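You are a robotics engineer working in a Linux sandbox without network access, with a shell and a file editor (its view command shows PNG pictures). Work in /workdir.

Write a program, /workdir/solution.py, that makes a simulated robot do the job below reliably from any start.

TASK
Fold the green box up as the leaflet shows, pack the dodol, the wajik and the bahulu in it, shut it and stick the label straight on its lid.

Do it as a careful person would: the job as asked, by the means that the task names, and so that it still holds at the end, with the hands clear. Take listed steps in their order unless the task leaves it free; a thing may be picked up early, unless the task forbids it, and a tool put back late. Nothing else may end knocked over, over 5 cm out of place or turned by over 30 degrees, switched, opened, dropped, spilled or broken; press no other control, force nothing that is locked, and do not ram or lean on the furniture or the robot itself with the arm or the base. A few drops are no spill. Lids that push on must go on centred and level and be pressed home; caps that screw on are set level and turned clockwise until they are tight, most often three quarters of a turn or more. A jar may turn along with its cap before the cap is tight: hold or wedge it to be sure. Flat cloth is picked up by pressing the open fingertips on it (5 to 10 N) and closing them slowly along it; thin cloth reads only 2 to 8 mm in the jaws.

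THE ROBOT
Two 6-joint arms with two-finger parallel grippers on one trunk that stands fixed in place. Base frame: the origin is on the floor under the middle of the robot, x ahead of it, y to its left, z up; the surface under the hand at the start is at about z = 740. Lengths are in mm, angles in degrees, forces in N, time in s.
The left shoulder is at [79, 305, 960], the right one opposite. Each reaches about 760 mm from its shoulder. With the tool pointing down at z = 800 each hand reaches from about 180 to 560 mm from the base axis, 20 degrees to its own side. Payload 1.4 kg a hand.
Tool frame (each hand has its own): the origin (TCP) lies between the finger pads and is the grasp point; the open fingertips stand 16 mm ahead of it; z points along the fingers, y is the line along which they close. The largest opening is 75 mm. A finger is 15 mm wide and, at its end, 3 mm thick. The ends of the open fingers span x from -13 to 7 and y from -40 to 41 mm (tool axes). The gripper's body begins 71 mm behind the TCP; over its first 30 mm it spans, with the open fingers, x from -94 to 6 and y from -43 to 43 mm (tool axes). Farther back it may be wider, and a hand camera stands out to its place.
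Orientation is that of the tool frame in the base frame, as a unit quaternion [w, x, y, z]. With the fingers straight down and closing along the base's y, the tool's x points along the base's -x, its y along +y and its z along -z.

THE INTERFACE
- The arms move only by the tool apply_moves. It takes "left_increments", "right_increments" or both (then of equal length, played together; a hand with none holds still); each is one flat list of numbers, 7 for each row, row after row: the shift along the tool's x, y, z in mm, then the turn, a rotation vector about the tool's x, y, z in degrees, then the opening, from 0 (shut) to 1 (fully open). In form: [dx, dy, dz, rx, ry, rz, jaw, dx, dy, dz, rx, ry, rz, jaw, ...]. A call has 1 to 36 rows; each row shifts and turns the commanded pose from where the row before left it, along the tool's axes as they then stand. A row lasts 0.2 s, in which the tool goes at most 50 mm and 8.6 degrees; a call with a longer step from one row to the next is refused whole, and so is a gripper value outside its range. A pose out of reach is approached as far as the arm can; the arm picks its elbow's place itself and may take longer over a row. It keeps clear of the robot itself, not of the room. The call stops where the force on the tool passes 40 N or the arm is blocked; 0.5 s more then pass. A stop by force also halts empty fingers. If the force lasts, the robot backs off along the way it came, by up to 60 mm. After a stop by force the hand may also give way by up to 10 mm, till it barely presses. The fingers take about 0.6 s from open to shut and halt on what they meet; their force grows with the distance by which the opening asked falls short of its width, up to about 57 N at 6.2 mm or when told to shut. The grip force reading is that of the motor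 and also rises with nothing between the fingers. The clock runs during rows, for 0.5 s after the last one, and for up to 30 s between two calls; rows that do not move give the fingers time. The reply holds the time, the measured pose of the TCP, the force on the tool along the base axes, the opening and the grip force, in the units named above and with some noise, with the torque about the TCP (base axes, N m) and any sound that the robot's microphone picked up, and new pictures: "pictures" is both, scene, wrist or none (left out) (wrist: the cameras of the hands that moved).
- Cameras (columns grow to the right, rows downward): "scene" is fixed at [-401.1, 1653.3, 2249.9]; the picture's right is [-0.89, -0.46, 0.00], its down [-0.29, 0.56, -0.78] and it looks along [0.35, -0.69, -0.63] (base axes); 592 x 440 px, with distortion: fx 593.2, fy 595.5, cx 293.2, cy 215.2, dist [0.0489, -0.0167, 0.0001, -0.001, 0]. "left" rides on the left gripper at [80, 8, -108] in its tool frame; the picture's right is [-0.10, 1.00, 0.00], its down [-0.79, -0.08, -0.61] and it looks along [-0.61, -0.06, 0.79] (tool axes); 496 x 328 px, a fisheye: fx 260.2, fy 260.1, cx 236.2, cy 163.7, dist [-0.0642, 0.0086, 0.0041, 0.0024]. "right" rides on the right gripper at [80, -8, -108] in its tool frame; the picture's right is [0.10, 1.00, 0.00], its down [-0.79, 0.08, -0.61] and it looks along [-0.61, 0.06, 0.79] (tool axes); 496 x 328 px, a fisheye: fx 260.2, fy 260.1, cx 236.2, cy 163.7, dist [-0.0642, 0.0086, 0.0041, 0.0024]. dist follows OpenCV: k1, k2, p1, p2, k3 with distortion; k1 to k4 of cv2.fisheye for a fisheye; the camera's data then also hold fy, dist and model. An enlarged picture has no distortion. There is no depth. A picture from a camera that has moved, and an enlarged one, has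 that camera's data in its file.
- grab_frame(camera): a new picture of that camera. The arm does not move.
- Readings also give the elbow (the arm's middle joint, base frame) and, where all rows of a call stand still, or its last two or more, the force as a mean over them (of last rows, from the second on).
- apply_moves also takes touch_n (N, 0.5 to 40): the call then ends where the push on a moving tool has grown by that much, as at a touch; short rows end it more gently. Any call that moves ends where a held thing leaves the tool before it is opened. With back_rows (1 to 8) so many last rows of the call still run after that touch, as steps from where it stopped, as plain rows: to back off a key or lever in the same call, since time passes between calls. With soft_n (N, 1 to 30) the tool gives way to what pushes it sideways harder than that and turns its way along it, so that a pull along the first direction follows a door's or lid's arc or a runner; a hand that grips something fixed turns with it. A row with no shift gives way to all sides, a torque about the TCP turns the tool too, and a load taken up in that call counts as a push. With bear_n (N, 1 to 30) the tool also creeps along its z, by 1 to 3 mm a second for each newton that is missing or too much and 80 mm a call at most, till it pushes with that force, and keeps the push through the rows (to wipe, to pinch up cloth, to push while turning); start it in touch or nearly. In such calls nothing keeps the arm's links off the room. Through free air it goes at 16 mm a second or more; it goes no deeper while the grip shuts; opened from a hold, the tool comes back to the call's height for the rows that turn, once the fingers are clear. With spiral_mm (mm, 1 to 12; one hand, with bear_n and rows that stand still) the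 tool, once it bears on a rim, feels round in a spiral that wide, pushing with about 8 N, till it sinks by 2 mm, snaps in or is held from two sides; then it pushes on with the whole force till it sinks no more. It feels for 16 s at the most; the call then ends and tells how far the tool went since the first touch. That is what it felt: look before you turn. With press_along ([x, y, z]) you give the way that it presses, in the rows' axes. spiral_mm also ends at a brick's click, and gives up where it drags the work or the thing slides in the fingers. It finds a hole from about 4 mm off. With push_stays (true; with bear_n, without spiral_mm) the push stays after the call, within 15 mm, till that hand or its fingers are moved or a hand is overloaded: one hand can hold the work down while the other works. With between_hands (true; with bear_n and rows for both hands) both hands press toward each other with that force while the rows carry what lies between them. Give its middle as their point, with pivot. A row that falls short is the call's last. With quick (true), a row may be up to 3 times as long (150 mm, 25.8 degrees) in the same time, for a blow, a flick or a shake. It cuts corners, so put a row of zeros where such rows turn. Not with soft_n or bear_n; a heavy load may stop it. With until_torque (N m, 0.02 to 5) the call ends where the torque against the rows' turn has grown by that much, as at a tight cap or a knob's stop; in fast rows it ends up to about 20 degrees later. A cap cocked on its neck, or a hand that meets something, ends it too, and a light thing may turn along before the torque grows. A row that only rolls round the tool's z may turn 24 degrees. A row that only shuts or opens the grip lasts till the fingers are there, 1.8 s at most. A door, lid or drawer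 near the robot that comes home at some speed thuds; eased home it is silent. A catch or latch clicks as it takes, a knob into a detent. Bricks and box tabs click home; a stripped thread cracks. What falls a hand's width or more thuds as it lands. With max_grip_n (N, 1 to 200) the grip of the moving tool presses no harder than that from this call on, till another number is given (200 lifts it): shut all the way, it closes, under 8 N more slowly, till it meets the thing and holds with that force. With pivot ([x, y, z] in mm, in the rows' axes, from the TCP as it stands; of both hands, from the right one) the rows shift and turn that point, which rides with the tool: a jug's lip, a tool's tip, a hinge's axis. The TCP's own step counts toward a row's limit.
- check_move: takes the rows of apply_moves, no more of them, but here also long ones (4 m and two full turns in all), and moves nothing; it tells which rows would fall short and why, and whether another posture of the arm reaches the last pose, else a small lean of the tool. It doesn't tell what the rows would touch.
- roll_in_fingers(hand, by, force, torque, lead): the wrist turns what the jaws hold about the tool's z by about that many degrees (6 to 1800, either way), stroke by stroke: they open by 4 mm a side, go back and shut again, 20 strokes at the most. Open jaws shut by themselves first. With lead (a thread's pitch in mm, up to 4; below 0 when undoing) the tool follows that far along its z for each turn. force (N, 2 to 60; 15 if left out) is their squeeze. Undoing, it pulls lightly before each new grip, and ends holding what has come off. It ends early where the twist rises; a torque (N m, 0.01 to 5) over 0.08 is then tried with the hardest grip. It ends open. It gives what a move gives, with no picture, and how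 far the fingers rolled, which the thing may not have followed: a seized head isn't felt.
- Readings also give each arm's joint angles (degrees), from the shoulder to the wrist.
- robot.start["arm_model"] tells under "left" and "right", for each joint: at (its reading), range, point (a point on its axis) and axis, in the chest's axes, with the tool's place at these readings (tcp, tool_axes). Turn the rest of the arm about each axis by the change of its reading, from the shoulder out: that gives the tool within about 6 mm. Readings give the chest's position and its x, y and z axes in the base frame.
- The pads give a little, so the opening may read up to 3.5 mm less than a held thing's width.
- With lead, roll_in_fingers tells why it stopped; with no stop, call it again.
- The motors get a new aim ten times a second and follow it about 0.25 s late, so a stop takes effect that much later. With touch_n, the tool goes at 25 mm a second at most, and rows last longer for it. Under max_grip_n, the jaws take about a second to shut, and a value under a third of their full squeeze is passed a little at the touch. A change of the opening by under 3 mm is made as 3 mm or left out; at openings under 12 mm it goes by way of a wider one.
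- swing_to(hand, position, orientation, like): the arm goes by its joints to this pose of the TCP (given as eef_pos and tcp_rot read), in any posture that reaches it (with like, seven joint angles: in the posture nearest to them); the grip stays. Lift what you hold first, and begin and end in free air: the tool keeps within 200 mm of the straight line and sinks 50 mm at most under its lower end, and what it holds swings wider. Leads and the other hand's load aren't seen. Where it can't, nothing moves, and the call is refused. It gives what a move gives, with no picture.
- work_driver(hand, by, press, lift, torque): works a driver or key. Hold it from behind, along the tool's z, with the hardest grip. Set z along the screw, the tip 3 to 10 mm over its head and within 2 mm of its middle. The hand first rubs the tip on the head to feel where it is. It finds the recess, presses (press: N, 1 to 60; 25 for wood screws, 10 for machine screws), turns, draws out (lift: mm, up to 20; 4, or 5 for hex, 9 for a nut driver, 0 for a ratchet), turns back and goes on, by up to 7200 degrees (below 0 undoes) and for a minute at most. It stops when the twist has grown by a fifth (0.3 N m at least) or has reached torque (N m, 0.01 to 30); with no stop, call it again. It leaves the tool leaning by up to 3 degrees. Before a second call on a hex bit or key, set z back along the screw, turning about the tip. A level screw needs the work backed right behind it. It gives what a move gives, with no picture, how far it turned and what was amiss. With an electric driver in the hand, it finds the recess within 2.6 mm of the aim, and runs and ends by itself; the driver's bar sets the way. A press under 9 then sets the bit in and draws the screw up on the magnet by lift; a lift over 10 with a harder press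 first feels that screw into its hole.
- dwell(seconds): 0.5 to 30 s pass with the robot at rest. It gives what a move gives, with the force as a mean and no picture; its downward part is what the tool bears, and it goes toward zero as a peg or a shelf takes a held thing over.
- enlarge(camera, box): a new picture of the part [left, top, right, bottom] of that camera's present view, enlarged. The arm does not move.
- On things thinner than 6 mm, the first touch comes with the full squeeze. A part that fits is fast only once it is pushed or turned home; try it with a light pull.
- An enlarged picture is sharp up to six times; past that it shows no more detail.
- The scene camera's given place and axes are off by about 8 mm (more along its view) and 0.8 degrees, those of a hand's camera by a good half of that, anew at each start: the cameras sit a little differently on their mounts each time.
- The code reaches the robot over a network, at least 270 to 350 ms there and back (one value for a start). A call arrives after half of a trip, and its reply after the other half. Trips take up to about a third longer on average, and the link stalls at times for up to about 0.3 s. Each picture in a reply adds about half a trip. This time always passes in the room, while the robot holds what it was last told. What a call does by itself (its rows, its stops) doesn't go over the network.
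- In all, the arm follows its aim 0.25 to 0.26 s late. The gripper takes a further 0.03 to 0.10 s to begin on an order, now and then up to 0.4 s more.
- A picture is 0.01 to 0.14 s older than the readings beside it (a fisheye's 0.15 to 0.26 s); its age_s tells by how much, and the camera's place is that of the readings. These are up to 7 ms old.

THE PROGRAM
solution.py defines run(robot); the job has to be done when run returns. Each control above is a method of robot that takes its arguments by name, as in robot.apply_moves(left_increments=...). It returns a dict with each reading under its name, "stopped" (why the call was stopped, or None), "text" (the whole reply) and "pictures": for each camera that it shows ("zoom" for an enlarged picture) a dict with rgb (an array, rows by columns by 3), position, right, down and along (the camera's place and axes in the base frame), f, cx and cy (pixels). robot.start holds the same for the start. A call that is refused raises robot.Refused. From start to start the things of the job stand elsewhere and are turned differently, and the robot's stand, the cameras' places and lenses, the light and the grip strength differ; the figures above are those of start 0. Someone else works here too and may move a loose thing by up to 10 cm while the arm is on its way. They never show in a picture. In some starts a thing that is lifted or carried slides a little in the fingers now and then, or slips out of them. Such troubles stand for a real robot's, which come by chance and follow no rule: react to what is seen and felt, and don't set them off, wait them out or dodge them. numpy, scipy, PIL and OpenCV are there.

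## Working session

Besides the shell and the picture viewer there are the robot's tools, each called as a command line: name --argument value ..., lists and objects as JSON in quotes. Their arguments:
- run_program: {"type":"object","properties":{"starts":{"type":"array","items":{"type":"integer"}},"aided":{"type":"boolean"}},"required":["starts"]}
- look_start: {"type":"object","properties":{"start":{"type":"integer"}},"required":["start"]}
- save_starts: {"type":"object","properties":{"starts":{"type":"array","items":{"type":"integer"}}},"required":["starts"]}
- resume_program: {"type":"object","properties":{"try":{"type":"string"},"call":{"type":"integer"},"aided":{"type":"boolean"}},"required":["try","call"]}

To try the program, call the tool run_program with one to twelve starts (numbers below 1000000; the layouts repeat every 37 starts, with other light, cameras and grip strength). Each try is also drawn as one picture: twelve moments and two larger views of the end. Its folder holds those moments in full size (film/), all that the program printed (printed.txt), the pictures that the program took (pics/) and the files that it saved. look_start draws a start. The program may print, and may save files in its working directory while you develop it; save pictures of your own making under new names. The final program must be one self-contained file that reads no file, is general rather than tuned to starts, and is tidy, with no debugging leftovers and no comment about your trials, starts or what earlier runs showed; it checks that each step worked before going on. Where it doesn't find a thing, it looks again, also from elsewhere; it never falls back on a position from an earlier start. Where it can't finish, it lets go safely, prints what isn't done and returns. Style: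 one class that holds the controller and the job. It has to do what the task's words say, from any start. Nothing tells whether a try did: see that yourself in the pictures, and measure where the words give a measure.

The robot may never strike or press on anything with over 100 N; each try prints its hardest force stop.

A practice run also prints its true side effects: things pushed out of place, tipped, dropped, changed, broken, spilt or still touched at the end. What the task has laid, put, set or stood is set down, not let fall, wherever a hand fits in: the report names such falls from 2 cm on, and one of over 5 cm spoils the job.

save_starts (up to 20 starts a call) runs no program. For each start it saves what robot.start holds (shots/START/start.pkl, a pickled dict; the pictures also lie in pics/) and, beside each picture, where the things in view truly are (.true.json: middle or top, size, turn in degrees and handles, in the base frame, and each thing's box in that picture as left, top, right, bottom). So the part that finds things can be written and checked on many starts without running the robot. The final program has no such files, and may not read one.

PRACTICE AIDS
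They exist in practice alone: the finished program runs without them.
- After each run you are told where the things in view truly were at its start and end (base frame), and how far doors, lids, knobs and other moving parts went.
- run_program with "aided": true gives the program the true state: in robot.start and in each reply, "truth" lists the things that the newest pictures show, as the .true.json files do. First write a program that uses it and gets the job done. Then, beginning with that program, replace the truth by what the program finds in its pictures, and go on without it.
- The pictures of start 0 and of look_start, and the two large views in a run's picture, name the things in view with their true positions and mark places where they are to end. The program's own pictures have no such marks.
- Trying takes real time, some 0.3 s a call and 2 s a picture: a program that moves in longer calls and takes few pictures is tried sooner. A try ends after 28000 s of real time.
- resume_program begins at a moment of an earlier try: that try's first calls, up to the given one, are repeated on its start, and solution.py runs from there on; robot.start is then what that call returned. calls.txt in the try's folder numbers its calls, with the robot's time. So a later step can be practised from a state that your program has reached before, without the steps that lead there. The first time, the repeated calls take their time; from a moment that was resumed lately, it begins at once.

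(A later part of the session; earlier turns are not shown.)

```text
truly, at the start (base frame, mm): green box middle [325.0, 72.0, 741.0], turned -140.0 degrees; dodol middle [526.0, 366.0, 749.0], turned 51.0 degrees; green box inside top [328.0, 69.0, 743.0], turned -140.0 degrees; wajik middle [304.0, 327.0, 749.0], turned 10.0 degrees; bahulu middle [213.0, 289.0, 749.0], turned -162.0 degrees; label middle [324.0, -292.0, 815.0], turned -114.0 degrees; green box right outer wall middle [226.0, -12.0, 741.0], turned to -0.0 degrees (shut 90.0, open 0.0); green box right back ear middle [289.0, -69.0, 741.0], turned to 0.0 degrees (shut 90.0, open 0.0); green box right wall top middle [199.0, -35.0, 741.0], turned to -0.0 degrees (shut 90.0, open 0.0); green box right front ear middle [180.0, 59.0, 741.0], turned to -0.0 degrees (shut 90.0, open 0.0); green box back wall middle [380.0, 6.0, 741.0], turned to -0.0 degrees (shut 90.0, open 0.0); green box front wall middle [270.0, 137.0, 741.0], turned to 0.0 degrees (shut 90.0, open 0.0); green box right inner wall middle [173.0, -57.0, 741.0], turned to -0.0 degrees (shut 90.0, open 0.0); green box right lid wing middle [350.0, -129.0, 741.0], turned to 0.0 degrees (shut 90.0, open 0.0); green box lid middle [434.0, -58.0, 741.0], turned to -0.0 degrees (shut 90.0, open 0.0); green box left front ear middle [362.0, 212.0, 741.0], turned to -0.0 degrees (shut 90.0, open 0.0)
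truly, at the end (base frame, mm): green box middle [420.0, 80.0, 741.0], turned -48.0 degrees; green box inside top [423.0, 82.0, 743.0], turned -48.0 degrees; label middle [439.0, 100.0, 805.0], turned -47.0 degrees; green box lid middle [420.0, 80.0, 802.0], turned to 91.3 degrees (shut 90.0, open 0.0); green box left wall top middle [356.0, 150.0, 805.0], turned to 78.0 degrees (shut 90.0, open 0.0); green box back wall middle [459.0, 116.0, 773.0], turned to 91.2 degrees (shut 90.0, open 0.0); green box left lid wing middle [362.0, 145.0, 779.0], turned to 89.4 degrees (shut 90.0, open 0.0); green box tuck flap middle [382.0, 45.0, 772.0], turned to 88.2 degrees (shut 90.0, open 0.0); green box front wall middle [380.0, 43.0, 773.0], turned to 89.2 degrees (shut 90.0, open 0.0); green box left inner wall middle [358.0, 147.0, 775.0], turned to 101.7 degrees (shut 90.0, open 0.0); green box right wall top middle [484.0, 9.0, 805.0], turned to 81.0 degrees (shut 90.0, open 0.0); green box left outer wall middle [354.0, 152.0, 773.0], turned to 89.7 degrees (shut 90.0, open 0.0); green box left front ear middle [333.0, 129.0, 772.0], turned to 89.5 degrees (shut 90.0, open 0.0); green box right lid wing middle [479.0, 17.0, 779.0], turned to 92.0 degrees (shut 90.0, open 0.0); green box right inner wall middle [482.0, 12.0, 775.0], turned to 98.3 degrees (shut 90.0, open 0.0); green box right outer wall middle [487.0, 7.0, 773.0], turned to 89.6 degrees (shut 90.0, open 0.0)
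truly, parts that move: green box right outer wall turns from 90 (shut) to 0 (open) degrees: -0 at the start, -0 to 90.4 on the way, 89.6 at the end; green box right back ear turns from 90 (shut) to 0 (open) degrees: 0 at the start, -9.9 to 117.3 on the way, 89.5 at the end; green box right wall top turns from 90 (shut) to 0 (open) degrees: -0 at the start, -0.7 to 97.9 on the way, 81 at the end; green box right front ear turns from 90 (shut) to 0 (open) degrees: -0 at the start, -11.7 to 118.3 on the way, 89.5 at the end; green box back wall turns from 90 (shut) to 0 (open) degrees: -0 at the start, -0.1 to 146.2 on the way, 91.2 at the end; green box front wall turns from 90 (shut) to 0 (open) degrees: 0 at the start, 0 to 142 on the way, 89.2 at the end; green box right inner wall turns from 90 (shut) to 0 (open) degrees: -0 at the start, -18.3 to 111 on the way, 98.3 at the end; green box right lid wing turns from 90 (shut) to 0 (open) degrees: 0 at the start, -1.4 to 154.1 on the way, 92 at the end

start 48: the program ran to its end; ended at 2111 s after 823 calls; force stops 0; side effects: none; picture: runs/045_start48/film.png
truly, at the start (base frame, mm): green box middle [369.0, 140.0, 741.0], turned -171.0 degrees; dodol middle [607.0, 324.0, 749.0], turned 45.0 degrees; green box inside top [369.0, 136.0, 743.0], turned -171.0 degrees; wajik middle [220.0, 339.0, 749.0], turned -152.0 degrees; bahulu middle [440.0, 397.0, 749.0], turned -84.0 degrees; label middle [254.0, -271.0, 815.0], turned -84.0 degrees; green box right lid wing middle [288.0, -45.0, 741.0], turned to 0.0 degrees (shut 90.0, open 0.0); green box right back ear middle [265.0, 38.0, 741.0], turned to 0.0 degrees (shut 90.0, open 0.0); green box lid middle [396.0, -27.0, 741.0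], turned to -0.0 degrees (shut 90.0, open 0.0); green box back wall middle [383.0, 56.0, 741.0], turned to -0.0 degrees (shut 90.0, open 0.0); green box right outer wall middle [240.0, 119.0, 741.0], turned to -0.0 degrees (shut 90.0, open 0.0); green box right wall top middle [206.0, 113.0, 741.0], turned to 0.0 degrees (shut 90.0, open 0.0); green box tuck flap middle [410.0, -106.0, 741.0], turned to -0.0 degrees (shut 90.0, open 0.0); green box right inner wall middle [172.0, 107.0, 741.0], turned to 0.0 degrees (shut 90.0, open 0.0); green box front wall middle [354.0, 224.0, 741.0], turned to 0.0 degrees (shut 90.0, open 0.0); green box right front ear middle [238.0, 204.0, 741.0], turned to -0.0 degrees (shut 90.0, open 0.0)
truly, at the end (base frame, mm): green box middle [372.0, 141.0, 741.0], turned -76.0 degrees; wajik middle [383.0, 83.0, 752.0], turned -77.0 degrees; label middle [254.0, -271.0, 815.0], turned -84.0 degrees; green box lid middle [387.0, 145.0, 840.0], turned to 47.8 degrees (shut 90.0, open 0.0); green box left lid wing middle [352.0, 225.0, 823.0], turned to 93.3 degrees (shut 90.0, open 0.0); green box tuck flap middle [330.0, 131.0, 855.0], turned to 86.0 degrees (shut 90.0, open 0.0); green box left wall top middle [350.0, 234.0, 805.0], turned to 77.3 degrees (shut 90.0, open 0.0); green box left inner wall middle [351.0, 230.0, 775.0], turned to 101.9 degrees (shut 90.0, open 0.0); green box left outer wall middle [349.0, 237.0, 773.0], turned to 89.7 degrees (shut 90.0, open 0.0); green box back wall middle [425.0, 154.0, 773.0], turned to 89.9 degrees (shut 90.0, open 0.0); green box left front ear middle [320.0, 227.0, 772.0], turned to 89.5 degrees (shut 90.0, open 0.0); green box right lid wing middle [392.0, 58.0, 823.0], turned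 to 92.7 degrees (shut 90.0, open 0.0); label feeder middle [297.0, -266.0, 777.0], turned -84.0 degrees; green box front wall middle [320.0, 129.0, 773.0], turned to 89.7 degrees (shut 90.0, open 0.0); green box right wall top middle [395.0, 49.0, 805.0], turned to 80.0 degrees (shut 90.0, open 0.0); green box right outer wall middle [395.0, 46.0, 773.0], turned to 89.6 degrees (shut 90.0, open 0.0)
truly, parts that move: green box right lid wing turns from 90 (shut) to 0 (open) degrees: 0 at the start, 0 to 155.3 on the way, 92.7 at the end; green box right back ear turns from 90 (shut) to 0 (open) degrees: 0 at the start, -70 to 130.1 on the way, 89.5 at the end; green box lid turns from 90 (shut) to 0 (open) degrees: -0 at the start, -26.9 to 78.4 on the way, 47.8 at the end; green box back wall turns from 90 (shut) to 0 (open) degrees: -0 at the start, -0 to 159.8 on the way, 89.9 at the end; green box right outer wall turns from 90 (shut) to 0 (open) degrees: -0 at the start, -2.1 to 90.5 on the way, 89.6 at the end; green box right wall top turns from 90 (shut) to 0 (open) degrees: 0 at the start, -0.1 to 80.2 on the way, 80 at the end; green box tuck flap turns from 90 (shut) to 0 (open) degrees: -0 at the start, -9.1 to 145.6 on the way, 86 at the end; green box right inner wall turns from 90 (shut) to 0 (open) degrees: 0 at the start, -0.7 to 124.6 on the way, 99.3 at the end

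start 49: the program ran to its end; ended at 2264 s after 854 calls; force stops 1, the hardest at 40 N; side effects: none; picture: runs/045_start49/film.png
truly, at the start (base frame, mm): green box middle [389.0, 88.0, 741.0], turned 53.0 degrees; dodol middle [639.0, 388.0, 749.0], turned -169.0 degrees; green box inside top [385.0, 90.0, 743.0], turned 53.0 degrees; wajik middle [425.0, 375.0, 749.0], turned 19.0 degrees; bahulu middle [635.0, 276.0, 749.0], turned -15.0 degrees; label middle [564.0, -211.0, 815.0], turned -70.0 degrees; green box left wall top middle [290.0, -44.0, 741.0], turned to 0.0 degrees (shut 90.0, open 0.0); green box right lid wing middle [319.0, 278.0, 741.0], turned to 0.0 degrees (shut 90.0, open 0.0); green box left inner wall middle [269.0, -71.0, 741.0], turned to 0.0 degrees (shut 90.0, open 0.0); green box left outer wall middle [311.0, -16.0, 741.0], turned to -0.0 degrees (shut 90.0, open 0.0); green box right back ear middle [393.0, 233.0, 741.0], turned to 0.0 degrees (shut 90.0, open 0.0); green box lid middle [253.0, 190.0, 741.0], turned to -0.0 degrees (shut 90.0, open 0.0); green box left back ear middle [250.0, 43.0, 741.0], turned to 0.0 degrees (shut 90.0, open 0.0); green box back wall middle [320.0, 139.0, 741.0], turned to -0.0 degrees (shut 90.0, open 0.0); green box left front ear middle [385.0, -58.0, 741.0], turned to -0.0 degrees (shut 90.0, open 0.0); green box tuck flap middle [189.0, 238.0, 741.0], turned to -0.0 degrees (shut 90.0, open 0.0)
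truly, at the end (base frame, mm): green box middle [378.0, 118.0, 741.0], turned -76.0 degrees; dodol middle [367.0, 171.0, 752.0], turned 101.0 degrees; green box inside top [382.0, 119.0, 743.0], turned -76.0 degrees; wajik middle [388.0, 63.0, 752.0], turned 104.0 degrees; bahulu middle [385.0, 113.0, 752.0], turned 102.0 degrees; label middle [564.0, -211.0, 815.0], turned -70.0 degrees; green box front wall middle [326.0, 105.0, 773.0], turned to 89.8 degrees (shut 90.0, open 0.0); green box lid middle [426.0, 129.0, 857.0], turned to 7.0 degrees (shut 90.0, open 0.0); green box tuck flap middle [431.0, 131.0, 934.0], turned to -30.4 degrees (shut 90.0, open 0.0); green box right wall top middle [401.0, 25.0, 805.0], turned to 82.1 degrees (shut 90.0, open 0.0); green box right front ear middle [372.0, 18.0, 772.0], turned to 89.5 degrees (shut 90.0, open 0.0); green box right lid wing middle [452.0, 22.0, 857.0], turned to -0.2 degrees (shut 90.0, open 0.0); green box right inner wall middle [400.0, 29.0, 774.0], turned to 97.2 degrees (shut 90.0, open 0.0); green box left wall top middle [355.0, 210.0, 805.0], turned to 78.3 degrees (shut 90.0, open 0.0); green box right outer wall middle [402.0, 22.0, 773.0], turned to 89.6 degrees (shut 90.0, open 0.0); green box back wall middle [431.0, 131.0, 773.0], turned to 89.5 degrees (shut 90.0, open 0.0)
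truly, parts that move: green box left wall top turns from 90 (shut) to 0 (open) degrees: 0 at the start, -1.1 to 82.2 on the way, 78.3 at the end; green box right lid wing turns from 90 (shut) to 0 (open) degrees: 0 at the start, -0.2 to 0.2 on the way, -0.2 at the end; green box left inner wall turns from 90 (shut) to 0 (open) degrees: 0 at the start, 0 to 124.2 on the way, 100.8 at the end; green box left outer wall turns from 90 (shut) to 0 (open) degrees: -0 at the start, -1.3 to 95 on the way, 89.7 at the end; green box right back ear turns from 90 (shut) to 0 (open) degrees: 0 at the start, -17.8 to 126.2 on the way, 89.5 at the end; green box lid turns from 90 (shut) to 0 (open) degrees: -0 at the start, -1.2 to 21.9 on the way, 7 at the end; green box left back ear turns from 90 (shut) to 0 (open) degrees: 0 at the start, -20.1 to 130.6 on the way, 89.5 at the end; green box back wall turns from 90 (shut) to 0 (open) degrees: -0 at the start, -0.1 to 145 on the way, 89.5 at the end

start 53: the program ran to its end; ended at 1918 s after 732 calls; force stops 0; side effects: none; picture: runs/045_start53/film.png
truly, at the start (base frame, mm): green box middle [541.0, 69.0, 741.0], turned 121.0 degrees; dodol middle [671.0, 373.0, 749.0], turned 31.0 degrees; green box inside top [537.0, 67.0, 743.0], turned 121.0 degrees; wajik middle [449.0, 377.0, 749.0], turned -13.0 degrees; bahulu middle [334.0, 316.0, 749.0], turned -56.0 degrees; label middle [558.0, -236.0, 815.0], turned -126.0 degrees; green box tuck flap middle [327.0, -61.0, 741.0], turned to -0.0 degrees (shut 90.0, open 0.0); green box lid middle [396.0, -19.0, 741.0], turned to -0.0 degrees (shut 90.0, open 0.0); green box right lid wing middle [338.0, 75.0, 741.0], turned to 0.0 degrees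 (shut 90.0, open 0.0); green box left lid wing middle [453.0, -114.0, 741.0], turned to 0.0 degrees (shut 90.0, open 0.0); green box back wall middle [467.0, 24.0, 741.0], turned to -0.0 degrees (shut 90.0, open 0.0); green box right back ear middle [407.0, 126.0, 741.0], turned to 0.0 degrees (shut 90.0, open 0.0); green box left back ear middle [530.0, -77.0, 741.0], turned to 0.0 degrees (shut 90.0, open 0.0); green box right outer wall middle [473.0, 180.0, 741.0], turned to -0.0 degrees (shut 90.0, open 0.0); green box right wall top middle [455.0, 210.0, 741.0], turned to 0.0 degrees (shut 90.0, open 0.0); green box right inner wall middle [437.0, 239.0, 741.0], turned to 0.0 degrees (shut 90.0, open 0.0)
truly, at the end (base frame, mm): green box middle [413.0, -8.0, 741.0], turned -128.0 degrees; green box inside top [417.0, -11.0, 743.0], turned -128.0 degrees; label middle [412.0, -6.0, 804.0], turned -127.0 degrees; green box lid middle [414.0, -9.0, 803.0], turned to 91.0 degrees (shut 90.0, open 0.0); green box left wall top middle [472.0, 67.0, 805.0], turned to 76.0 degrees (shut 90.0, open 0.0); green box tuck flap middle [373.0, 23.0, 773.0], turned to 88.6 degrees (shut 90.0, open 0.0); green box front wall middle [370.0, 25.0, 773.0], turned to 89.3 degrees (shut 90.0, open 0.0); green box left lid wing middle [466.0, 58.0, 780.0], turned to 94.2 degrees (shut 90.0, open 0.0); green box back wall middle [456.0, -41.0, 773.0], turned to 91.1 degrees (shut 90.0, open 0.0); green box left inner wall middle [469.0, 64.0, 775.0], turned to 103.1 degrees (shut 90.0, open 0.0); green box left outer wall middle [474.0, 69.0, 773.0], turned to 89.7 degrees (shut 90.0, open 0.0); green box right wall top middle [355.0, -84.0, 805.0], turned to 87.7 degrees (shut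 90.0, open 0.0); green box right lid wing middle [361.0, -78.0, 779.0], turned to 89.8 degrees (shut 90.0, open 0.0); green box right inner wall middle [358.0, -81.0, 774.0], turned to 91.7 degrees (shut 90.0, open 0.0); green box right outer wall middle [353.0, -87.0, 773.0], turned to 89.6 degrees (shut 90.0, open 0.0); label feeder middle [592.0, -261.0, 777.0], turned -126.0 degrees
truly, parts that move: green box tuck flap turns from 90 (shut) to 0 (open) degrees: -0 at the start, -15.5 to 144.3 on the way, 88.6 at the end; green box lid turns from 90 (shut) to 0 (open) degrees: -0 at the start, -1.5 to 91.5 on the way, 91 at the end; green box right lid wing turns from 90 (shut) to 0 (open) degrees: 0 at the start, 0 to 150.3 on the way, 89.8 at the end; green box left lid wing turns from 90 (shut) to 0 (open) degrees: 0 at the start, 0 to 157.9 on the way, 94.2 at the end; green box back wall turns from 90 (shut) to 0 (open) degrees: -0 at the start, -0.1 to 143.4 on the way, 91.1 at the end; green box right back ear turns from 90 (shut) to 0 (open) degrees: 0 at the start, -1.9 to 130.1 on the way, 89.5 at the end; green box left back ear turns from 90 (shut) to 0 (open) degrees: 0 at the start, -15.1 to 127.8 on the way, 89.5 at the end; green box right outer wall turns from 90 (shut) to 0 (open) degrees: -0 at the start, -0.1 to 90.5 on the way, 89.6 at the end

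start 54: the program ran to its end; ended at 1855 s after 724 calls; force stops 0; side effects: none; picture: runs/045_start54/film.png
truly, at the start (base frame, mm): green box middle [524.0, 63.0, 741.0], turned 72.0 degrees; dodol middle [525.0, 402.0, 749.0], turned 42.0 degrees; green box inside top [520.0, 64.0, 743.0], turned 72.0 degrees; wajik middle [394.0, 534.0, 749.0], turned -65.0 degrees; bahulu middle [310.0, 282.0, 749.0], turned 92.0 degrees; label middle [388.0, -309.0, 815.0], turned -50.0 degrees; label feeder middle [421.0, -282.0, 777.0], turned -50.0 degrees; green box right lid wing middle [396.0, 220.0, 741.0], turned to 0.0 degrees (shut 90.0, open 0.0); green box tuck flap middle [286.0, 140.0, 741.0], turned to -0.0 degrees (shut 90.0, open 0.0); green box lid middle [362.0, 115.0, 741.0], turned to -0.0 degrees (shut 90.0, open 0.0); green box right back ear middle [480.0, 202.0, 741.0], turned to 0.0 degrees (shut 90.0, open 0.0); green box back wall middle [442.0, 89.0, 741.0], turned to -0.0 degrees (shut 90.0, open 0.0); green box left lid wing middle [328.0, 10.0, 741.0], turned to 0.0 degrees (shut 90.0, open 0.0); green box right outer wall middle [564.0, 187.0, 741.0], turned to -0.0 degrees (shut 90.0, open 0.0); green box right wall top middle [574.0, 220.0, 741.0], turned to 0.0 degrees (shut 90.0, open 0.0); green box right inner wall middle [585.0, 252.0, 741.0], turned to 0.0 degrees (shut 90.0, open 0.0)
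truly, at the end (base frame, mm): green box middle [354.0, 154.0, 741.0], turned -60.0 degrees; green box inside top [358.0, 156.0, 743.0], turned -60.0 degrees; label middle [357.0, 154.0, 804.0], turned -60.0 degrees; green box lid middle [354.0, 154.0, 802.0], turned to 91.3 degrees (shut 90.0, open 0.0); green box right wall top middle [402.0, 72.0, 805.0], turned to 80.8 degrees (shut 90.0, open 0.0); green box back wall middle [400.0, 181.0, 773.0], turned to 91.2 degrees (shut 90.0, open 0.0); green box right lid wing middle [398.0, 79.0, 779.0], turned to 90.0 degrees (shut 90.0, open 0.0); green box tuck flap middle [310.0, 129.0, 772.0], turned to 88.3 degrees (shut 90.0, open 0.0); green box front wall middle [307.0, 127.0, 773.0], turned to 89.2 degrees (shut 90.0, open 0.0); green box right inner wall middle [400.0, 75.0, 775.0], turned to 98.5 degrees (shut 90.0, open 0.0); green box right outer wall middle [403.0, 69.0, 773.0], turned to 89.6 degrees (shut 90.0, open 0.0); green box left wall top middle [307.0, 237.0, 805.0], turned to 76.2 degrees (shut 90.0, open 0.0); green box right front ear middle [375.0, 56.0, 772.0], turned to 89.5 degrees (shut 90.0, open 0.0); green box left inner wall middle [308.0, 233.0, 775.0], turned to 102.9 degrees (shut 90.0, open 0.0); green box left outer wall middle [305.0, 240.0, 773.0], turned to 89.7 degrees (shut 90.0, open 0.0); green box left front ear middle [280.0, 221.0, 772.0], turned to 89.5 degrees (shut 90.0, open 0.0)
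truly, parts that move: green box right lid wing turns from 90 (shut) to 0 (open) degrees: 0 at the start, -1.4 to 155.5 on the way, 90 at the end; green box tuck flap turns from 90 (shut) to 0 (open) degrees: -0 at the start, -15.6 to 143.3 on the way, 88.3 at the end; green box lid turns from 90 (shut) to 0 (open) degrees: -0 at the start, -2.2 to 91.5 on the way, 91.3 at the end; green box right back ear turns from 90 (shut) to 0 (open) degrees: 0 at the start, -11.5 to 128.9 on the way, 89.5 at the end; green box back wall turns from 90 (shut) to 0 (open) degrees: -0 at the start, -0 to 147 on the way, 91.2 at the end; green box left lid wing turns from 90 (shut) to 0 (open) degrees: 0 at the start, 0 to 154.5 on the way, 92.3 at the end; green box right outer wall turns from 90 (shut) to 0 (open) degrees: -0 at the start, -0.1 to 90.5 on the way, 89.6 at the end; green box right wall top turns from 90 (shut) to 0 (open) degrees: 0 at the start, -2.4 to 81.5 on the way, 80.8 at the end

start 55: the program ran to its end; ended at 1905 s after 738 calls; force stops 0; side effects: none; picture: runs/045_start55/film.png
truly, at the start (base frame, mm): green box middle [440.0, -18.0, 741.0], turned -63.0 degrees; dodol middle [582.0, 296.0, 749.0], turned 52.0 degrees; green box inside top [444.0, -17.0, 743.0], turned -63.0 degrees; wajik middle [715.0, 310.0, 749.0], turned 29.0 degrees; bahulu middle [460.0, 468.0, 749.0], turned 62.0 degrees; label middle [489.0, -323.0, 815.0], turned -64.0 degrees; green box left inner wall middle [349.0, 158.0, 741.0], turned to 0.0 degrees (shut 90.0, open 0.0); green box left wall top middle [365.0, 128.0, 741.0], turned to 0.0 degrees (shut 90.0, open 0.0); green box left outer wall middle [381.0, 97.0, 741.0], turned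 to -0.0 degrees (shut 90.0, open 0.0); green box left back ear middle [460.0, 126.0, 741.0], turned to 0.0 degrees (shut 90.0, open 0.0); green box left front ear middle [311.0, 48.0, 741.0], turned to -0.0 degrees (shut 90.0, open 0.0); green box left lid wing middle [540.0, 157.0, 741.0], turned to 0.0 degrees (shut 90.0, open 0.0); label feeder middle [527.0, -304.0, 777.0], turned -64.0 degrees; green box back wall middle [516.0, 21.0, 741.0], turned to -0.0 degrees (shut 90.0, open 0.0); green box front wall middle [365.0, -58.0, 741.0], turned to 0.0 degrees (shut 90.0, open 0.0); green box right front ear middle [420.0, -163.0, 741.0], turned to -0.0 degrees (shut 90.0, open 0.0)
truly, at the end (base frame, mm): label middle [422.0, -73.0, 804.0], turned 43.0 degrees; green box lid middle [422.0, -79.0, 802.0], turned to 91.4 degrees (shut 90.0, open 0.0); green box front wall middle [385.0, -39.0, 773.0], turned to 89.3 degrees (shut 90.0, open 0.0); green box tuck flap middle [387.0, -41.0, 772.0], turned to 88.2 degrees (shut 90.0, open 0.0); green box right wall top middle [352.0, -143.0, 805.0], turned to 80.8 degrees (shut 90.0, open 0.0); green box left wall top middle [492.0, -15.0, 805.0], turned to 83.1 degrees (shut 90.0, open 0.0); green box right lid wing middle [359.0, -138.0, 779.0], turned to 90.5 degrees (shut 90.0, open 0.0); green box left lid wing middle [486.0, -22.0, 779.0], turned to 94.3 degrees (shut 90.0, open 0.0); green box back wall middle [458.0, -118.0, 773.0], turned to 91.1 degrees (shut 90.0, open 0.0); green box right inner wall middle [354.0, -141.0, 775.0], turned to 98.5 degrees (shut 90.0, open 0.0); green box left inner wall middle [490.0, -17.0, 774.0], turned to 96.2 degrees (shut 90.0, open 0.0); green box right outer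 wall middle [349.0, -145.0, 773.0], turned to 89.6 degrees (shut 90.0, open 0.0); green box left outer wall middle [495.0, -13.0, 773.0], turned to 89.6 degrees (shut 90.0, open 0.0); label feeder middle [528.0, -304.0, 777.0], turned -64.0 degrees
truly, parts that move: green box left inner wall turns from 90 (shut) to 0 (open) degrees: 0 at the start, -0.2 to 126.7 on the way, 96.2 at the end; green box left wall top turns from 90 (shut) to 0 (open) degrees: 0 at the start, -2.7 to 86.9 on the way, 83.1 at the end; green box left outer wall turns from 90 (shut) to 0 (open) degrees: -0 at the start, -5.8 to 90.5 on the way, 89.6 at the end; green box left back ear turns from 90 (shut) to 0 (open) degrees: 0 at the start, -29.4 to 129.4 on the way, 89.5 at the end; green box left front ear turns from 90 (shut) to 0 (open) degrees: -0 at the start, -11.3 to 126.9 on the way, 89.5 at the end; green box left lid wing turns from 90 (shut) to 0 (open) degrees: 0 at the start, 0 to 157.7 on the way, 94.3 at the end; green box back wall turns from 90 (shut) to 0 (open) degrees: -0 at the start, -0.1 to 148.6 on the way, 91.1 at the end; green box front wall turns from 90 (shut) to 0 (open) degrees: 0 at the start, 0 to 141.8 on the way, 89.3 at the end

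start 57: the program ran to its end; ended at 1832 s after 708 calls; force stops 0; side effects: raya box lid is still touched; raya box flap is still touched; picture: runs/045_start57/film.png
truly, at the start (base frame, mm): green box middle [367.0, 59.0, 741.0], turned -65.0 degrees; dodol middle [460.0, 486.0, 749.0], turned 169.0 degrees; green box inside top [370.0, 60.0, 743.0], turned -65.0 degrees; wajik middle [400.0, 334.0, 749.0], turned 74.0 degrees; bahulu middle [369.0, 443.0, 749.0], turned -8.0 degrees; label middle [430.0, -319.0, 815.0], turned -115.0 degrees; green box front wall middle [290.0, 22.0, 741.0], turned to 0.0 degrees (shut 90.0, open 0.0); green box left inner wall middle [282.0, 239.0, 741.0], turned to 0.0 degrees (shut 90.0, open 0.0); green box left wall top middle [296.0, 208.0, 741.0], turned to 0.0 degrees (shut 90.0, open 0.0); green box right front ear middle [341.0, -85.0, 741.0], turned to -0.0 degrees (shut 90.0, open 0.0); green box left front ear middle [240.0, 130.0, 741.0], turned to -0.0 degrees (shut 90.0, open 0.0); green box left outer wall middle [311.0, 176.0, 741.0], turned to -0.0 degrees (shut 90.0, open 0.0); green box left back ear middle [392.0, 202.0, 741.0], turned to 0.0 degrees (shut 90.0, open 0.0); green box right outer wall middle [422.0, -59.0, 741.0], turned to -0.0 degrees (shut 90.0, open 0.0); green box right wall top middle [437.0, -90.0, 741.0], turned to 0.0 degrees (shut 90.0, open 0.0); green box back wall middle [444.0, 95.0, 741.0], turned to -0.0 degrees (shut 90.0, open 0.0)
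truly, at the end (base frame, mm): green box middle [475.0, 60.0, 741.0], turned -96.0 degrees; dodol middle [473.0, 120.0, 752.0], turned 82.0 degrees; wajik middle [469.0, 3.0, 752.0], turned 91.0 degrees; bahulu middle [476.0, 60.0, 752.0], turned -95.0 degrees; label middle [488.0, 64.0, 833.0], turned -93.0 degrees; green box left lid wing middle [479.0, 147.0, 813.0], turned to 90.6 degrees (shut 90.0, open 0.0); green box lid middle [483.0, 59.0, 833.0], turned to 56.2 degrees (shut 90.0, open 0.0); green box left wall top middle [484.0, 155.0, 805.0], turned to 75.2 degrees (shut 90.0, open 0.0); green box tuck flap middle [412.0, 66.0, 861.0], turned to 32.3 degrees (shut 90.0, open 0.0); green box left inner wall middle [484.0, 151.0, 775.0], turned to 104.0 degrees (shut 90.0, open 0.0); green box left outer wall middle [484.0, 158.0, 773.0], turned to 89.8 degrees (shut 90.0, open 0.0); green box right lid wing middle [462.0, -26.0, 813.0], turned to 90.4 degrees (shut 90.0, open 0.0); green box right wall top middle [466.0, -34.0, 805.0], turned to 80.0 degrees (shut 90.0, open 0.0); green box front wall middle [421.0, 65.0, 773.0], turned to 90.7 degrees (shut 90.0, open 0.0); green box back wall middle [528.0, 55.0, 773.0], turned to 91.1 degrees (shut 90.0, open 0.0); green box right outer wall middle [465.0, -38.0, 773.0], turned to 89.6 degrees (shut 90.0, open 0.0)
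truly, parts that move: green box front wall turns from 90 (shut) to 0 (open) degrees: 0 at the start, 0 to 139.6 on the way, 90.7 at the end; green box left inner wall turns from 90 (shut) to 0 (open) degrees: 0 at the start, -0.5 to 132.6 on the way, 104 at the end; green box left wall top turns from 90 (shut) to 0 (open) degrees: 0 at the start, -0.6 to 80.8 on the way, 75.2 at the end; green box right front ear turns from 90 (shut) to 0 (open) degrees: -0 at the start, -6.7 to 124 on the way, 89.5 at the end; green box left front ear turns from 90 (shut) to 0 (open) degrees: -0 at the start, -6.7 to 124.9 on the way, 89.5 at the end; green box left outer wall turns from 90 (shut) to 0 (open) degrees: -0 at the start, -0 to 93.4 on the way, 89.8 at the end; green box left back ear turns from 90 (shut) to 0 (open) degrees: 0 at the start, -10.2 to 130.1 on the way, 89.5 at the end; green box right outer wall turns from 90 (shut) to 0 (open) degrees: -0 at the start, -1.7 to 90.5 on the way, 89.6 at the end

start 62: the program ran to its end; ended at 2285 s after 835 calls; force stops 0; side effects: none; picture: runs/045_start62/film.png
truly, at the start (base frame, mm): green box middle [420.0, 9.0, 741.0], turned -116.0 degrees; dodol middle [591.0, 127.0, 749.0], turned -112.0 degrees; green box inside top [423.0, 8.0, 743.0], turned -116.0 degrees; wajik middle [548.0, 281.0, 749.0], turned 5.0 degrees; bahulu middle [399.0, 272.0, 749.0], turned -46.0 degrees; label middle [441.0, -482.0, 815.0], turned -86.0 degrees; green box right outer wall middle [363.0, -107.0, 741.0], turned to -0.0 degrees (shut 90.0, open 0.0); green box right front ear middle [292.0, -60.0, 741.0], turned to -0.0 degrees (shut 90.0, open 0.0); green box right wall top middle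 [347.0, -139.0, 741.0], turned to 0.0 degrees (shut 90.0, open 0.0); green box right inner wall middle [332.0, -169.0, 741.0], turned to 0.0 degrees (shut 90.0, open 0.0); green box right back ear middle [443.0, -134.0, 741.0], turned to 0.0 degrees (shut 90.0, open 0.0); green box front wall middle [343.0, 47.0, 741.0], turned to 0.0 degrees (shut 90.0, open 0.0); green box back wall middle [497.0, -28.0, 741.0], turned to -0.0 degrees (shut 90.0, open 0.0); green box right lid wing middle [524.0, -164.0, 741.0], turned to 0.0 degrees (shut 90.0, open 0.0); green box lid middle [572.0, -65.0, 741.0], turned to -0.0 degrees (shut 90.0, open 0.0); green box left front ear middle [396.0, 153.0, 741.0], turned to -0.0 degrees (shut 90.0, open 0.0)
truly, at the end (base frame, mm): green box middle [458.0, 20.0, 741.0], turned -52.0 degrees; dodol middle [428.0, 66.0, 752.0], turned -51.0 degrees; green box inside top [461.0, 22.0, 743.0], turned -52.0 degrees; wajik middle [493.0, -26.0, 752.0], turned 130.0 degrees; bahulu middle [457.0, 16.0, 752.0], turned -50.0 degrees; label middle [441.0, -482.0, 815.0], turned -86.0 degrees; green box tuck flap middle [480.0, 37.0, 924.0], turned to 55.6 degrees (shut 90.0, open 0.0); green box right lid wing middle [534.0, -29.0, 857.0], turned to 94.9 degrees (shut 90.0, open 0.0); green box lid middle [500.0, 52.0, 857.0], turned to 1.5 degrees (shut 90.0, open 0.0); green box right wall top middle [517.0, -55.0, 805.0], turned to 86.8 degrees (shut 90.0, open 0.0); green box left lid wing middle [429.0, 105.0, 857.0], turned to 95.0 degrees (shut 90.0, open 0.0); green box front wall middle [415.0, -14.0, 773.0], turned to 90.1 degrees (shut 90.0, open 0.0); green box right inner wall middle [514.0, -52.0, 774.0], turned to 92.5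 degrees (shut 90.0, open 0.0); green box right outer wall middle [519.0, -58.0, 773.0], turned to 89.6 degrees (shut 90.0, open 0.0); green box back wall middle [501.0, 53.0, 773.0], turned to 89.8 degrees (shut 90.0, open 0.0); green box left wall top middle [399.0, 95.0, 805.0], turned to 80.5 degrees (shut 90.0, open 0.0)
truly, parts that move: green box right outer wall turns from 90 (shut) to 0 (open) degrees: -0 at the start, -0.1 to 92.6 on the way, 89.6 at the end; green box right front ear turns from 90 (shut) to 0 (open) degrees: -0 at the start, -6.7 to 125.6 on the way, 89.5 at the end; green box right wall top turns from 90 (shut) to 0 (open) degrees: 0 at the start, -1.9 to 91.7 on the way, 86.8 at the end; green box right inner wall turns from 90 (shut) to 0 (open) degrees: 0 at the start, -0.2 to 127.4 on the way, 92.5 at the end; green box right back ear turns from 90 (shut) to 0 (open) degrees: 0 at the start, -13.6 to 132.6 on the way, 89.5 at the end; green box front wall turns from 90 (shut) to 0 (open) degrees: 0 at the start, 0 to 139.6 on the way, 90.1 at the end; green box back wall turns from 90 (shut) to 0 (open) degrees: -0 at the start, -0 to 142.6 on the way, 89.8 at the end; green box right lid wing turns from 90 (shut) to 0 (open) degrees: 0 at the start, 0 to 159.4 on the way, 94.9 at the end

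start 63: the program ran to its end; ended at 2054 s after 804 calls; force stops 0; side effects: none; picture: runs/045_start63/film.png
truly, at the start (base frame, mm): green box middle [441.0, 28.0, 741.0], turned -94.0 degrees; dodol middle [734.0, 312.0, 749.0], turned -8.0 degrees; green box inside top [445.0, 27.0, 743.0], turned -94.0 degrees; wajik middle [539.0, 430.0, 749.0], turned -178.0 degrees; bahulu middle [416.0, 382.0, 749.0], turned 69.0 degrees; label middle [627.0, -279.0, 815.0], turned -67.0 degrees; green box right inner wall middle [427.0, -171.0, 741.0], turned to 0.0 degrees (shut 90.0, open 0.0); green box right wall top middle [429.0, -137.0, 741.0], turned to 0.0 degrees (shut 90.0, open 0.0); green box right front ear middle [349.0, -85.0, 741.0], turned to -0.0 degrees (shut 90.0, open 0.0); green box right outer wall middle [432.0, -102.0, 741.0], turned to -0.0 degrees (shut 90.0, open 0.0); green box right back ear middle [516.0, -97.0, 741.0], turned to 0.0 degrees (shut 90.0, open 0.0)
truly, at the end (base frame, mm): green box middle [487.0, 15.0, 741.0], turned -48.0 degrees; green box inside top [490.0, 18.0, 743.0], turned -48.0 degrees; label middle [490.0, 21.0, 816.0], turned -48.0 degrees; green box lid middle [488.0, 16.0, 815.0], turned to 77.5 degrees (shut 90.0, open 0.0); green box left wall top middle [423.0, 86.0, 805.0], turned to 75.3 degrees (shut 90.0, open 0.0); green box left lid wing middle [427.0, 76.0, 792.0], turned to 92.9 degrees (shut 90.0, open 0.0); green box tuck flap middle [449.0, -19.0, 797.0], turned to 99.8 degrees (shut 90.0, open 0.0); green box back wall middle [526.0, 51.0, 773.0], turned to 91.1 degrees (shut 90.0, open 0.0); green box left inner wall middle [425.0, 83.0, 775.0], turned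 to 103.8 degrees (shut 90.0, open 0.0); green box left outer wall middle [421.0, 88.0, 773.0], turned to 89.7 degrees (shut 90.0, open 0.0); green box front wall middle [446.0, -21.0, 773.0], turned to 89.2 degrees (shut 90.0, open 0.0); green box right lid wing middle [543.0, -52.0, 792.0], turned to 89.8 degrees (shut 90.0, open 0.0); green box right wall top middle [551.0, -55.0, 805.0], turned to 83.5 degrees (shut 90.0, open 0.0); green box right inner wall middle [548.0, -52.0, 774.0], turned to 95.8 degrees (shut 90.0, open 0.0); green box right outer wall middle [553.0, -58.0, 773.0], turned to 89.6 degrees (shut 90.0, open 0.0); label feeder middle [667.0, -262.0, 777.0], turned -66.0 degrees
truly, parts that move: green box right inner wall turns from 90 (shut) to 0 (open) degrees: 0 at the start, -0.4 to 139.4 on the way, 95.8 at the end; green box right wall top turns from 90 (shut) to 0 (open) degrees: 0 at the start, -2.8 to 84.7 on the way, 83.5 at the end; green box right front ear turns from 90 (shut) to 0 (open) degrees: -0 at the start, -12.4 to 129.4 on the way, 89.5 at the end; green box right outer wall turns from 90 (shut) to 0 (open) degrees: -0 at the start, -5.2 to 90.5 on the way, 89.6 at the end; green box right back ear turns from 90 (shut) to 0 (open) degrees: 0 at the start, -9.2 to 127.2 on the way, 89.5 at the end; green box left front ear turns from 90 (shut) to 0 (open) degrees: -0 at the start, -12.4 to 130.7 on the way, 89.5 at the end; green box left inner wall turns from 90 (shut) to 0 (open) degrees: 0 at the start, -0.2 to 129.9 on the way, 103.8 at the end; green box left wall top turns from 90 (shut) to 0 (open) degrees: 0 at the start, -0.5 to 81.6 on the way, 75.3 at the end
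```

```bash
cd /workdir
cut -c1-110 v/out.txt | tail -28; for s in 57 63 48; do echo "-- $s"; ./sq.sh 045_start$s 200 | awk '/put the/{f=1} f' ; done; grep -h KEY runs/045*/out.txt | cut -c1-150 | sort | uniq -c | sort -rn | head
```

```text
26 [441.  28. -94.] edge 260 | 37 steps 6 slides 1413s cpu 130 |  Lli Lri Lf Ff Pf >421,-8,-29 Lt liftlid >453
0 [ 363.  128. -136.] edge 175 | 39 steps 10 slides 1358s cpu 129 |  Lli Lt Lf Ff Ff >351,140,-114 Lri >317,18
1 [222. 133. -87.] edge 156 | 40 steps 11 slides 1403s cpu 108 |  Lt >282,133,-87 Lri >292,132,-85 Lli >317,11
2 [ 368. -205.  -57.] edge 180 | 41 steps 11 slides 1415s cpu 159 |  Lli Lf Ff Ff >332,-153,-42 Lri Lt liftlid
3 [425. -61.  50.] edge 285 | 36 steps 8 slides 1329s cpu 108 |  Lli Lf Ff Lt >421,-46,-56 Lri >451,-75,-39 >4
4 [ 366.  -59. -118.] edge 183 | 39 steps 9 slides 1415s cpu 127 |  Lli Lri Lf Ff >350,-33,-125 Lt >337,3,-128
5 [461.  50. 141.] edge 178 | 41 steps 11 slides 1454s cpu 234 |  Lt Lf Ff Lri >332,70,-155 Lli >327,112,-154 
6 [ 251.  -17. -112.] edge 123 | 41 steps 11 slides 1442s cpu 264 |  Lli Lt >287,22,-88 Lri >301,0,-63 Lf Ff F
7 [438. -87.  -5.] edge 173 | 38 steps 9 slides 1344s cpu 230 |  Lt Lf Ff >376,-104,-36 Lri >424,-109,-28 Lli 
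8 [ 349.  -46. -103.] edge 194 | 39 steps 9 slides 1386s cpu 184 |  Lli Lri Lf Ff Ff >328,1,-121 Lt >329,11,-1
9 [311.  24. -86.] edge 141 | 45 steps 14 slides 1513s cpu 232 |  Lli Lri >273,24,-109 Lt >302,13,-109 Lf Ff F
10 [ 325.   72. -140.] edge 176 | 40 steps 9 slides 1432s cpu 161 |  Lli Lt Lf Ff Ff >347,62,-107 Lri >331,72,
11 [ 369.  140. -171.] edge 160 | 41 steps 11 slides 1398s cpu 186 |  Lli Lt Lf Ff >334,118,-110 Lri >331,128,
12 [389.  88.  53.] edge 236 | 37 steps 7 slides 1397s cpu 123 |  Lli Lri Lf Ff >405,67,42 Lt >370,22,-20 lift
13 [419.  20. 156.] edge 231 | 36 steps 8 slides 1322s cpu 130 |  Lt Lf Ff >350,-64,-124 Lli >336,-91,-104 Lri
14 [ 283.  -23. -118.] edge 134 | 39 steps 9 slides 1378s cpu 108 |  Lli Lt Lf Ff Ff >298,5,-92 Lri >302,37,-1
15 [514.  98. 135.] edge 280 | 36 steps 8 slides 1336s cpu 130 |  Lri Lt Lf Ff >468,-9,48 Lli >469,13,-7 >450,
16 [541.  69. 121.] edge 290 | 37 steps 8 slides 1370s cpu 129 |  Lt Lri >446,56,105 Lf Ff Ff >469,17,51 Lli >
17 [524.  63.  72.] edge 172 | 39 steps 8 slides 1398s cpu 150 |  Lt >446,76,88 Lri Lf Lli Ff Ff >410,1,-32 li
18 [440. -18. -63.] edge 284 | 36 steps 7 slides 1354s cpu 139 |  Lf Ff Lli >417,74,-149 Lri Lt >400,93,-161 l
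19 [ 343.  121. -106.] edge 221 | 39 steps 10 slides 1387s cpu 121 |  Lli Lri Lf Ff Ff >318,97,-79 Lt >352,9,-
20 [367.  59. -65.] edge 177 | 38 steps 10 slides 1329s cpu 148 |  Lli Lri Lf Ff >339,27,-53 Lt liftlid >327,8
21 [324. -73. -74.] edge 190 | 43 steps 13 slides 1437s cpu 201 |  Lri >309,-65,-58 Lt Lf Ff Ff >311,-51,-83 L
22 [305. -53. -88.] edge 222 | 38 steps 8 slides 1367s cpu 156 |  Lli Lri >305,-66,-96 Lt >322,-61,-102 Lf Ff 
23 [368.  42. -87.] edge 227 | 38 steps 9 slides 1356s cpu 177 |  Lli Lri Lf Ff >333,67,-78 >315,70,-81 Lt >34
24 [444. -63.  10.] edge 188 | 35 steps 7 slides 1341s cpu 97 |  Lt Lf Ff >373,-18,-42 Lri >416,-19,-32 Lli li
25 [ 420.    9. -116.] edge 219 | 36 steps 8 slides 1326s cpu 115 |  Lli Lf Ff Lri >344,-36,-130 Lt liftlid >4
26 [441.  28. -94.] edge 276 | 37 steps 6 slides 1398s cpu 119 |  Lli Lri Lf Ff Pf >421,58,-149 Lt liftlid >45
-- 57
1210 put the dodol l [438 166 -108] c430
1265 put the wajik l [440 167 -107] c461
1288 make room l [446 163 -105] c475
1337 put the bahulu l [448 164 -105] c503
1360 bend right wing at 18 r [449 165 -105] c519 | rw=91(92)
1414 slide by left outer l [450 160 -106] to [470 140 -98] c532
1429 bend left wing at -18 l [470 145 -99] c542 | lw=91(91)
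1474 fold the tuck r [470 147 -98] NONE c554 NONE | tuck=34(36) !SNAG NOSTEP !SNAG NOSTEP !SNAG NOSTEP
1540 slide by front l [513 129 -98] to [433 69 -122] c576 | front=89(90)
1561 shut the lid r [449 72 -124] c584 !SNAG the right hand can't reach there NONE NONE | lid=92(67) tuck=90(21) NONE | lid=94(47) tuck=90(30)
1686 lay the label l [512 58 -104] c635 | front=86(91) lid=51(54) tuck=43(34) !SNAG the label can't be found | tuck=47(34)
1781 press the label on l [515 54 -106] NONE c696 NONE | lid=48(54) tuck=40(32) NONE !ALL DONE
-- 63
1398 put the dodol l [422 25 -118] c521
1449 put the dodol l [421 25 -118] c556
1499 put the wajik l [424 23 -119] c586
1525 make room l [425 24 -118] c600
1574 put the bahulu l [427 26 -118] c626
1594 slide by front r [426 26 -118] to [386 -14 -102] c639 | front=90(90)
1618 bend left wing at 0 l [385 -12 -102] c651 | lw=95(93)
1663 slide by front r [383 -8 -101] to [383 11 -93] c661 | front=90(90)
1680 bend right wing at 18 r [390 9 -95] c672 | rw=92(91)
1724 slide by front r [387 5 -95] to [508 -74 -47] c684 | front=93(91)
1753 fold the tuck l [503 -74 -47] NONE c694 | tuck=45(46) !SNAG NOSTEP
1811 fold the tuck l [529 -54 -46] c707 | tuck=50(52) !SNAG NOSTEP !SNAG NOSTEP
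1863 slide by left outer l [538 -44 -46] to [478 35 -46] c722
1884 shut the lid l [480 28 -47] c729 | front=93(89) back=87(91) lid=79(76) tuck=107(100)
1924 press the lid home l [475 33 -47] c751 | back=88(91) lid=91(78) tuck=107(100)
1979 lay the label r [486 17 -44] c777 | lid=90(75) tuck=107(101)
2011 press the label on l [492 20 -44] c794 | lid=90(78) tuck=107(100) !ALL DONE
-- 48
1408 put the dodol l [358 66 -84] c489
1461 put the wajik l [361 68 -85] NONE c519
1504 put the wajik l [361 67 -85] c549
1531 make room l [361 68 -85] c563 !SNAG the bahulu is not in the fingers
1634 put the bahulu l [361 69 -86] c625
1655 bend left wing at -18 l [363 68 -86] c640 | lw=91(94)
1703 bend right wing at -18 r [361 68 -86] c656 | tuck=11(6) rw=91(93)
1747 fold the tuck r [358 72 -86] NONE c669 | tuck=57(56) !SNAG NOSTEP !SNAG NOSTEP !SNAG NOSTEP
1817 slide by front l [359 70 -87] to [359 70 -55] c689 | front=91(91)
1841 shut the lid l [350 69 -57] c696 | lid=51(46) tuck=80(86) !SNAG NOSTEP | lid=51(46) tuck=80(86) !SNAG NOSTEP NONE | lid=54(46) tuck=79(86) !SNAG no step can be done with the box w
1909 shut the lid l [344 65 -58] NONE c731 | lid=73(62)
1943 press the lid home l [354 69 -59] c753 NONE NONE | back=54(91) lid=87(45) tuck=106(86) !SNAG the label can't be brought to the lid NONE | back=56(90) lid=90(51) tuck=72(86) | back=57(90) lid=86(4
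     12    KEY taken 
     12    KEY every row is in reach 
     12    KEY 6.44 times; it has an f, cx and cy of its own 
     11    KEY 6.45 times; it has an f, cx and cy of its own 
      8    KEY right joints allow a turn about the tool's z of [140.0, -110.0]
      8    KEY 6.46 times; it has an f, cx and cy of its own 
      7    KEY stops so far 1
      7    KEY stopped in row 1 (left hand) the held thing left the tool; the commanded pose is now the measured one
      6    KEY stopped in row 8 (right hand) the held thing left the tool; the commanded pose is now the measured one
      5    KEY stopped in row 13 (right hand) the held thing left the tool; the commanded pose is now the measured one
```

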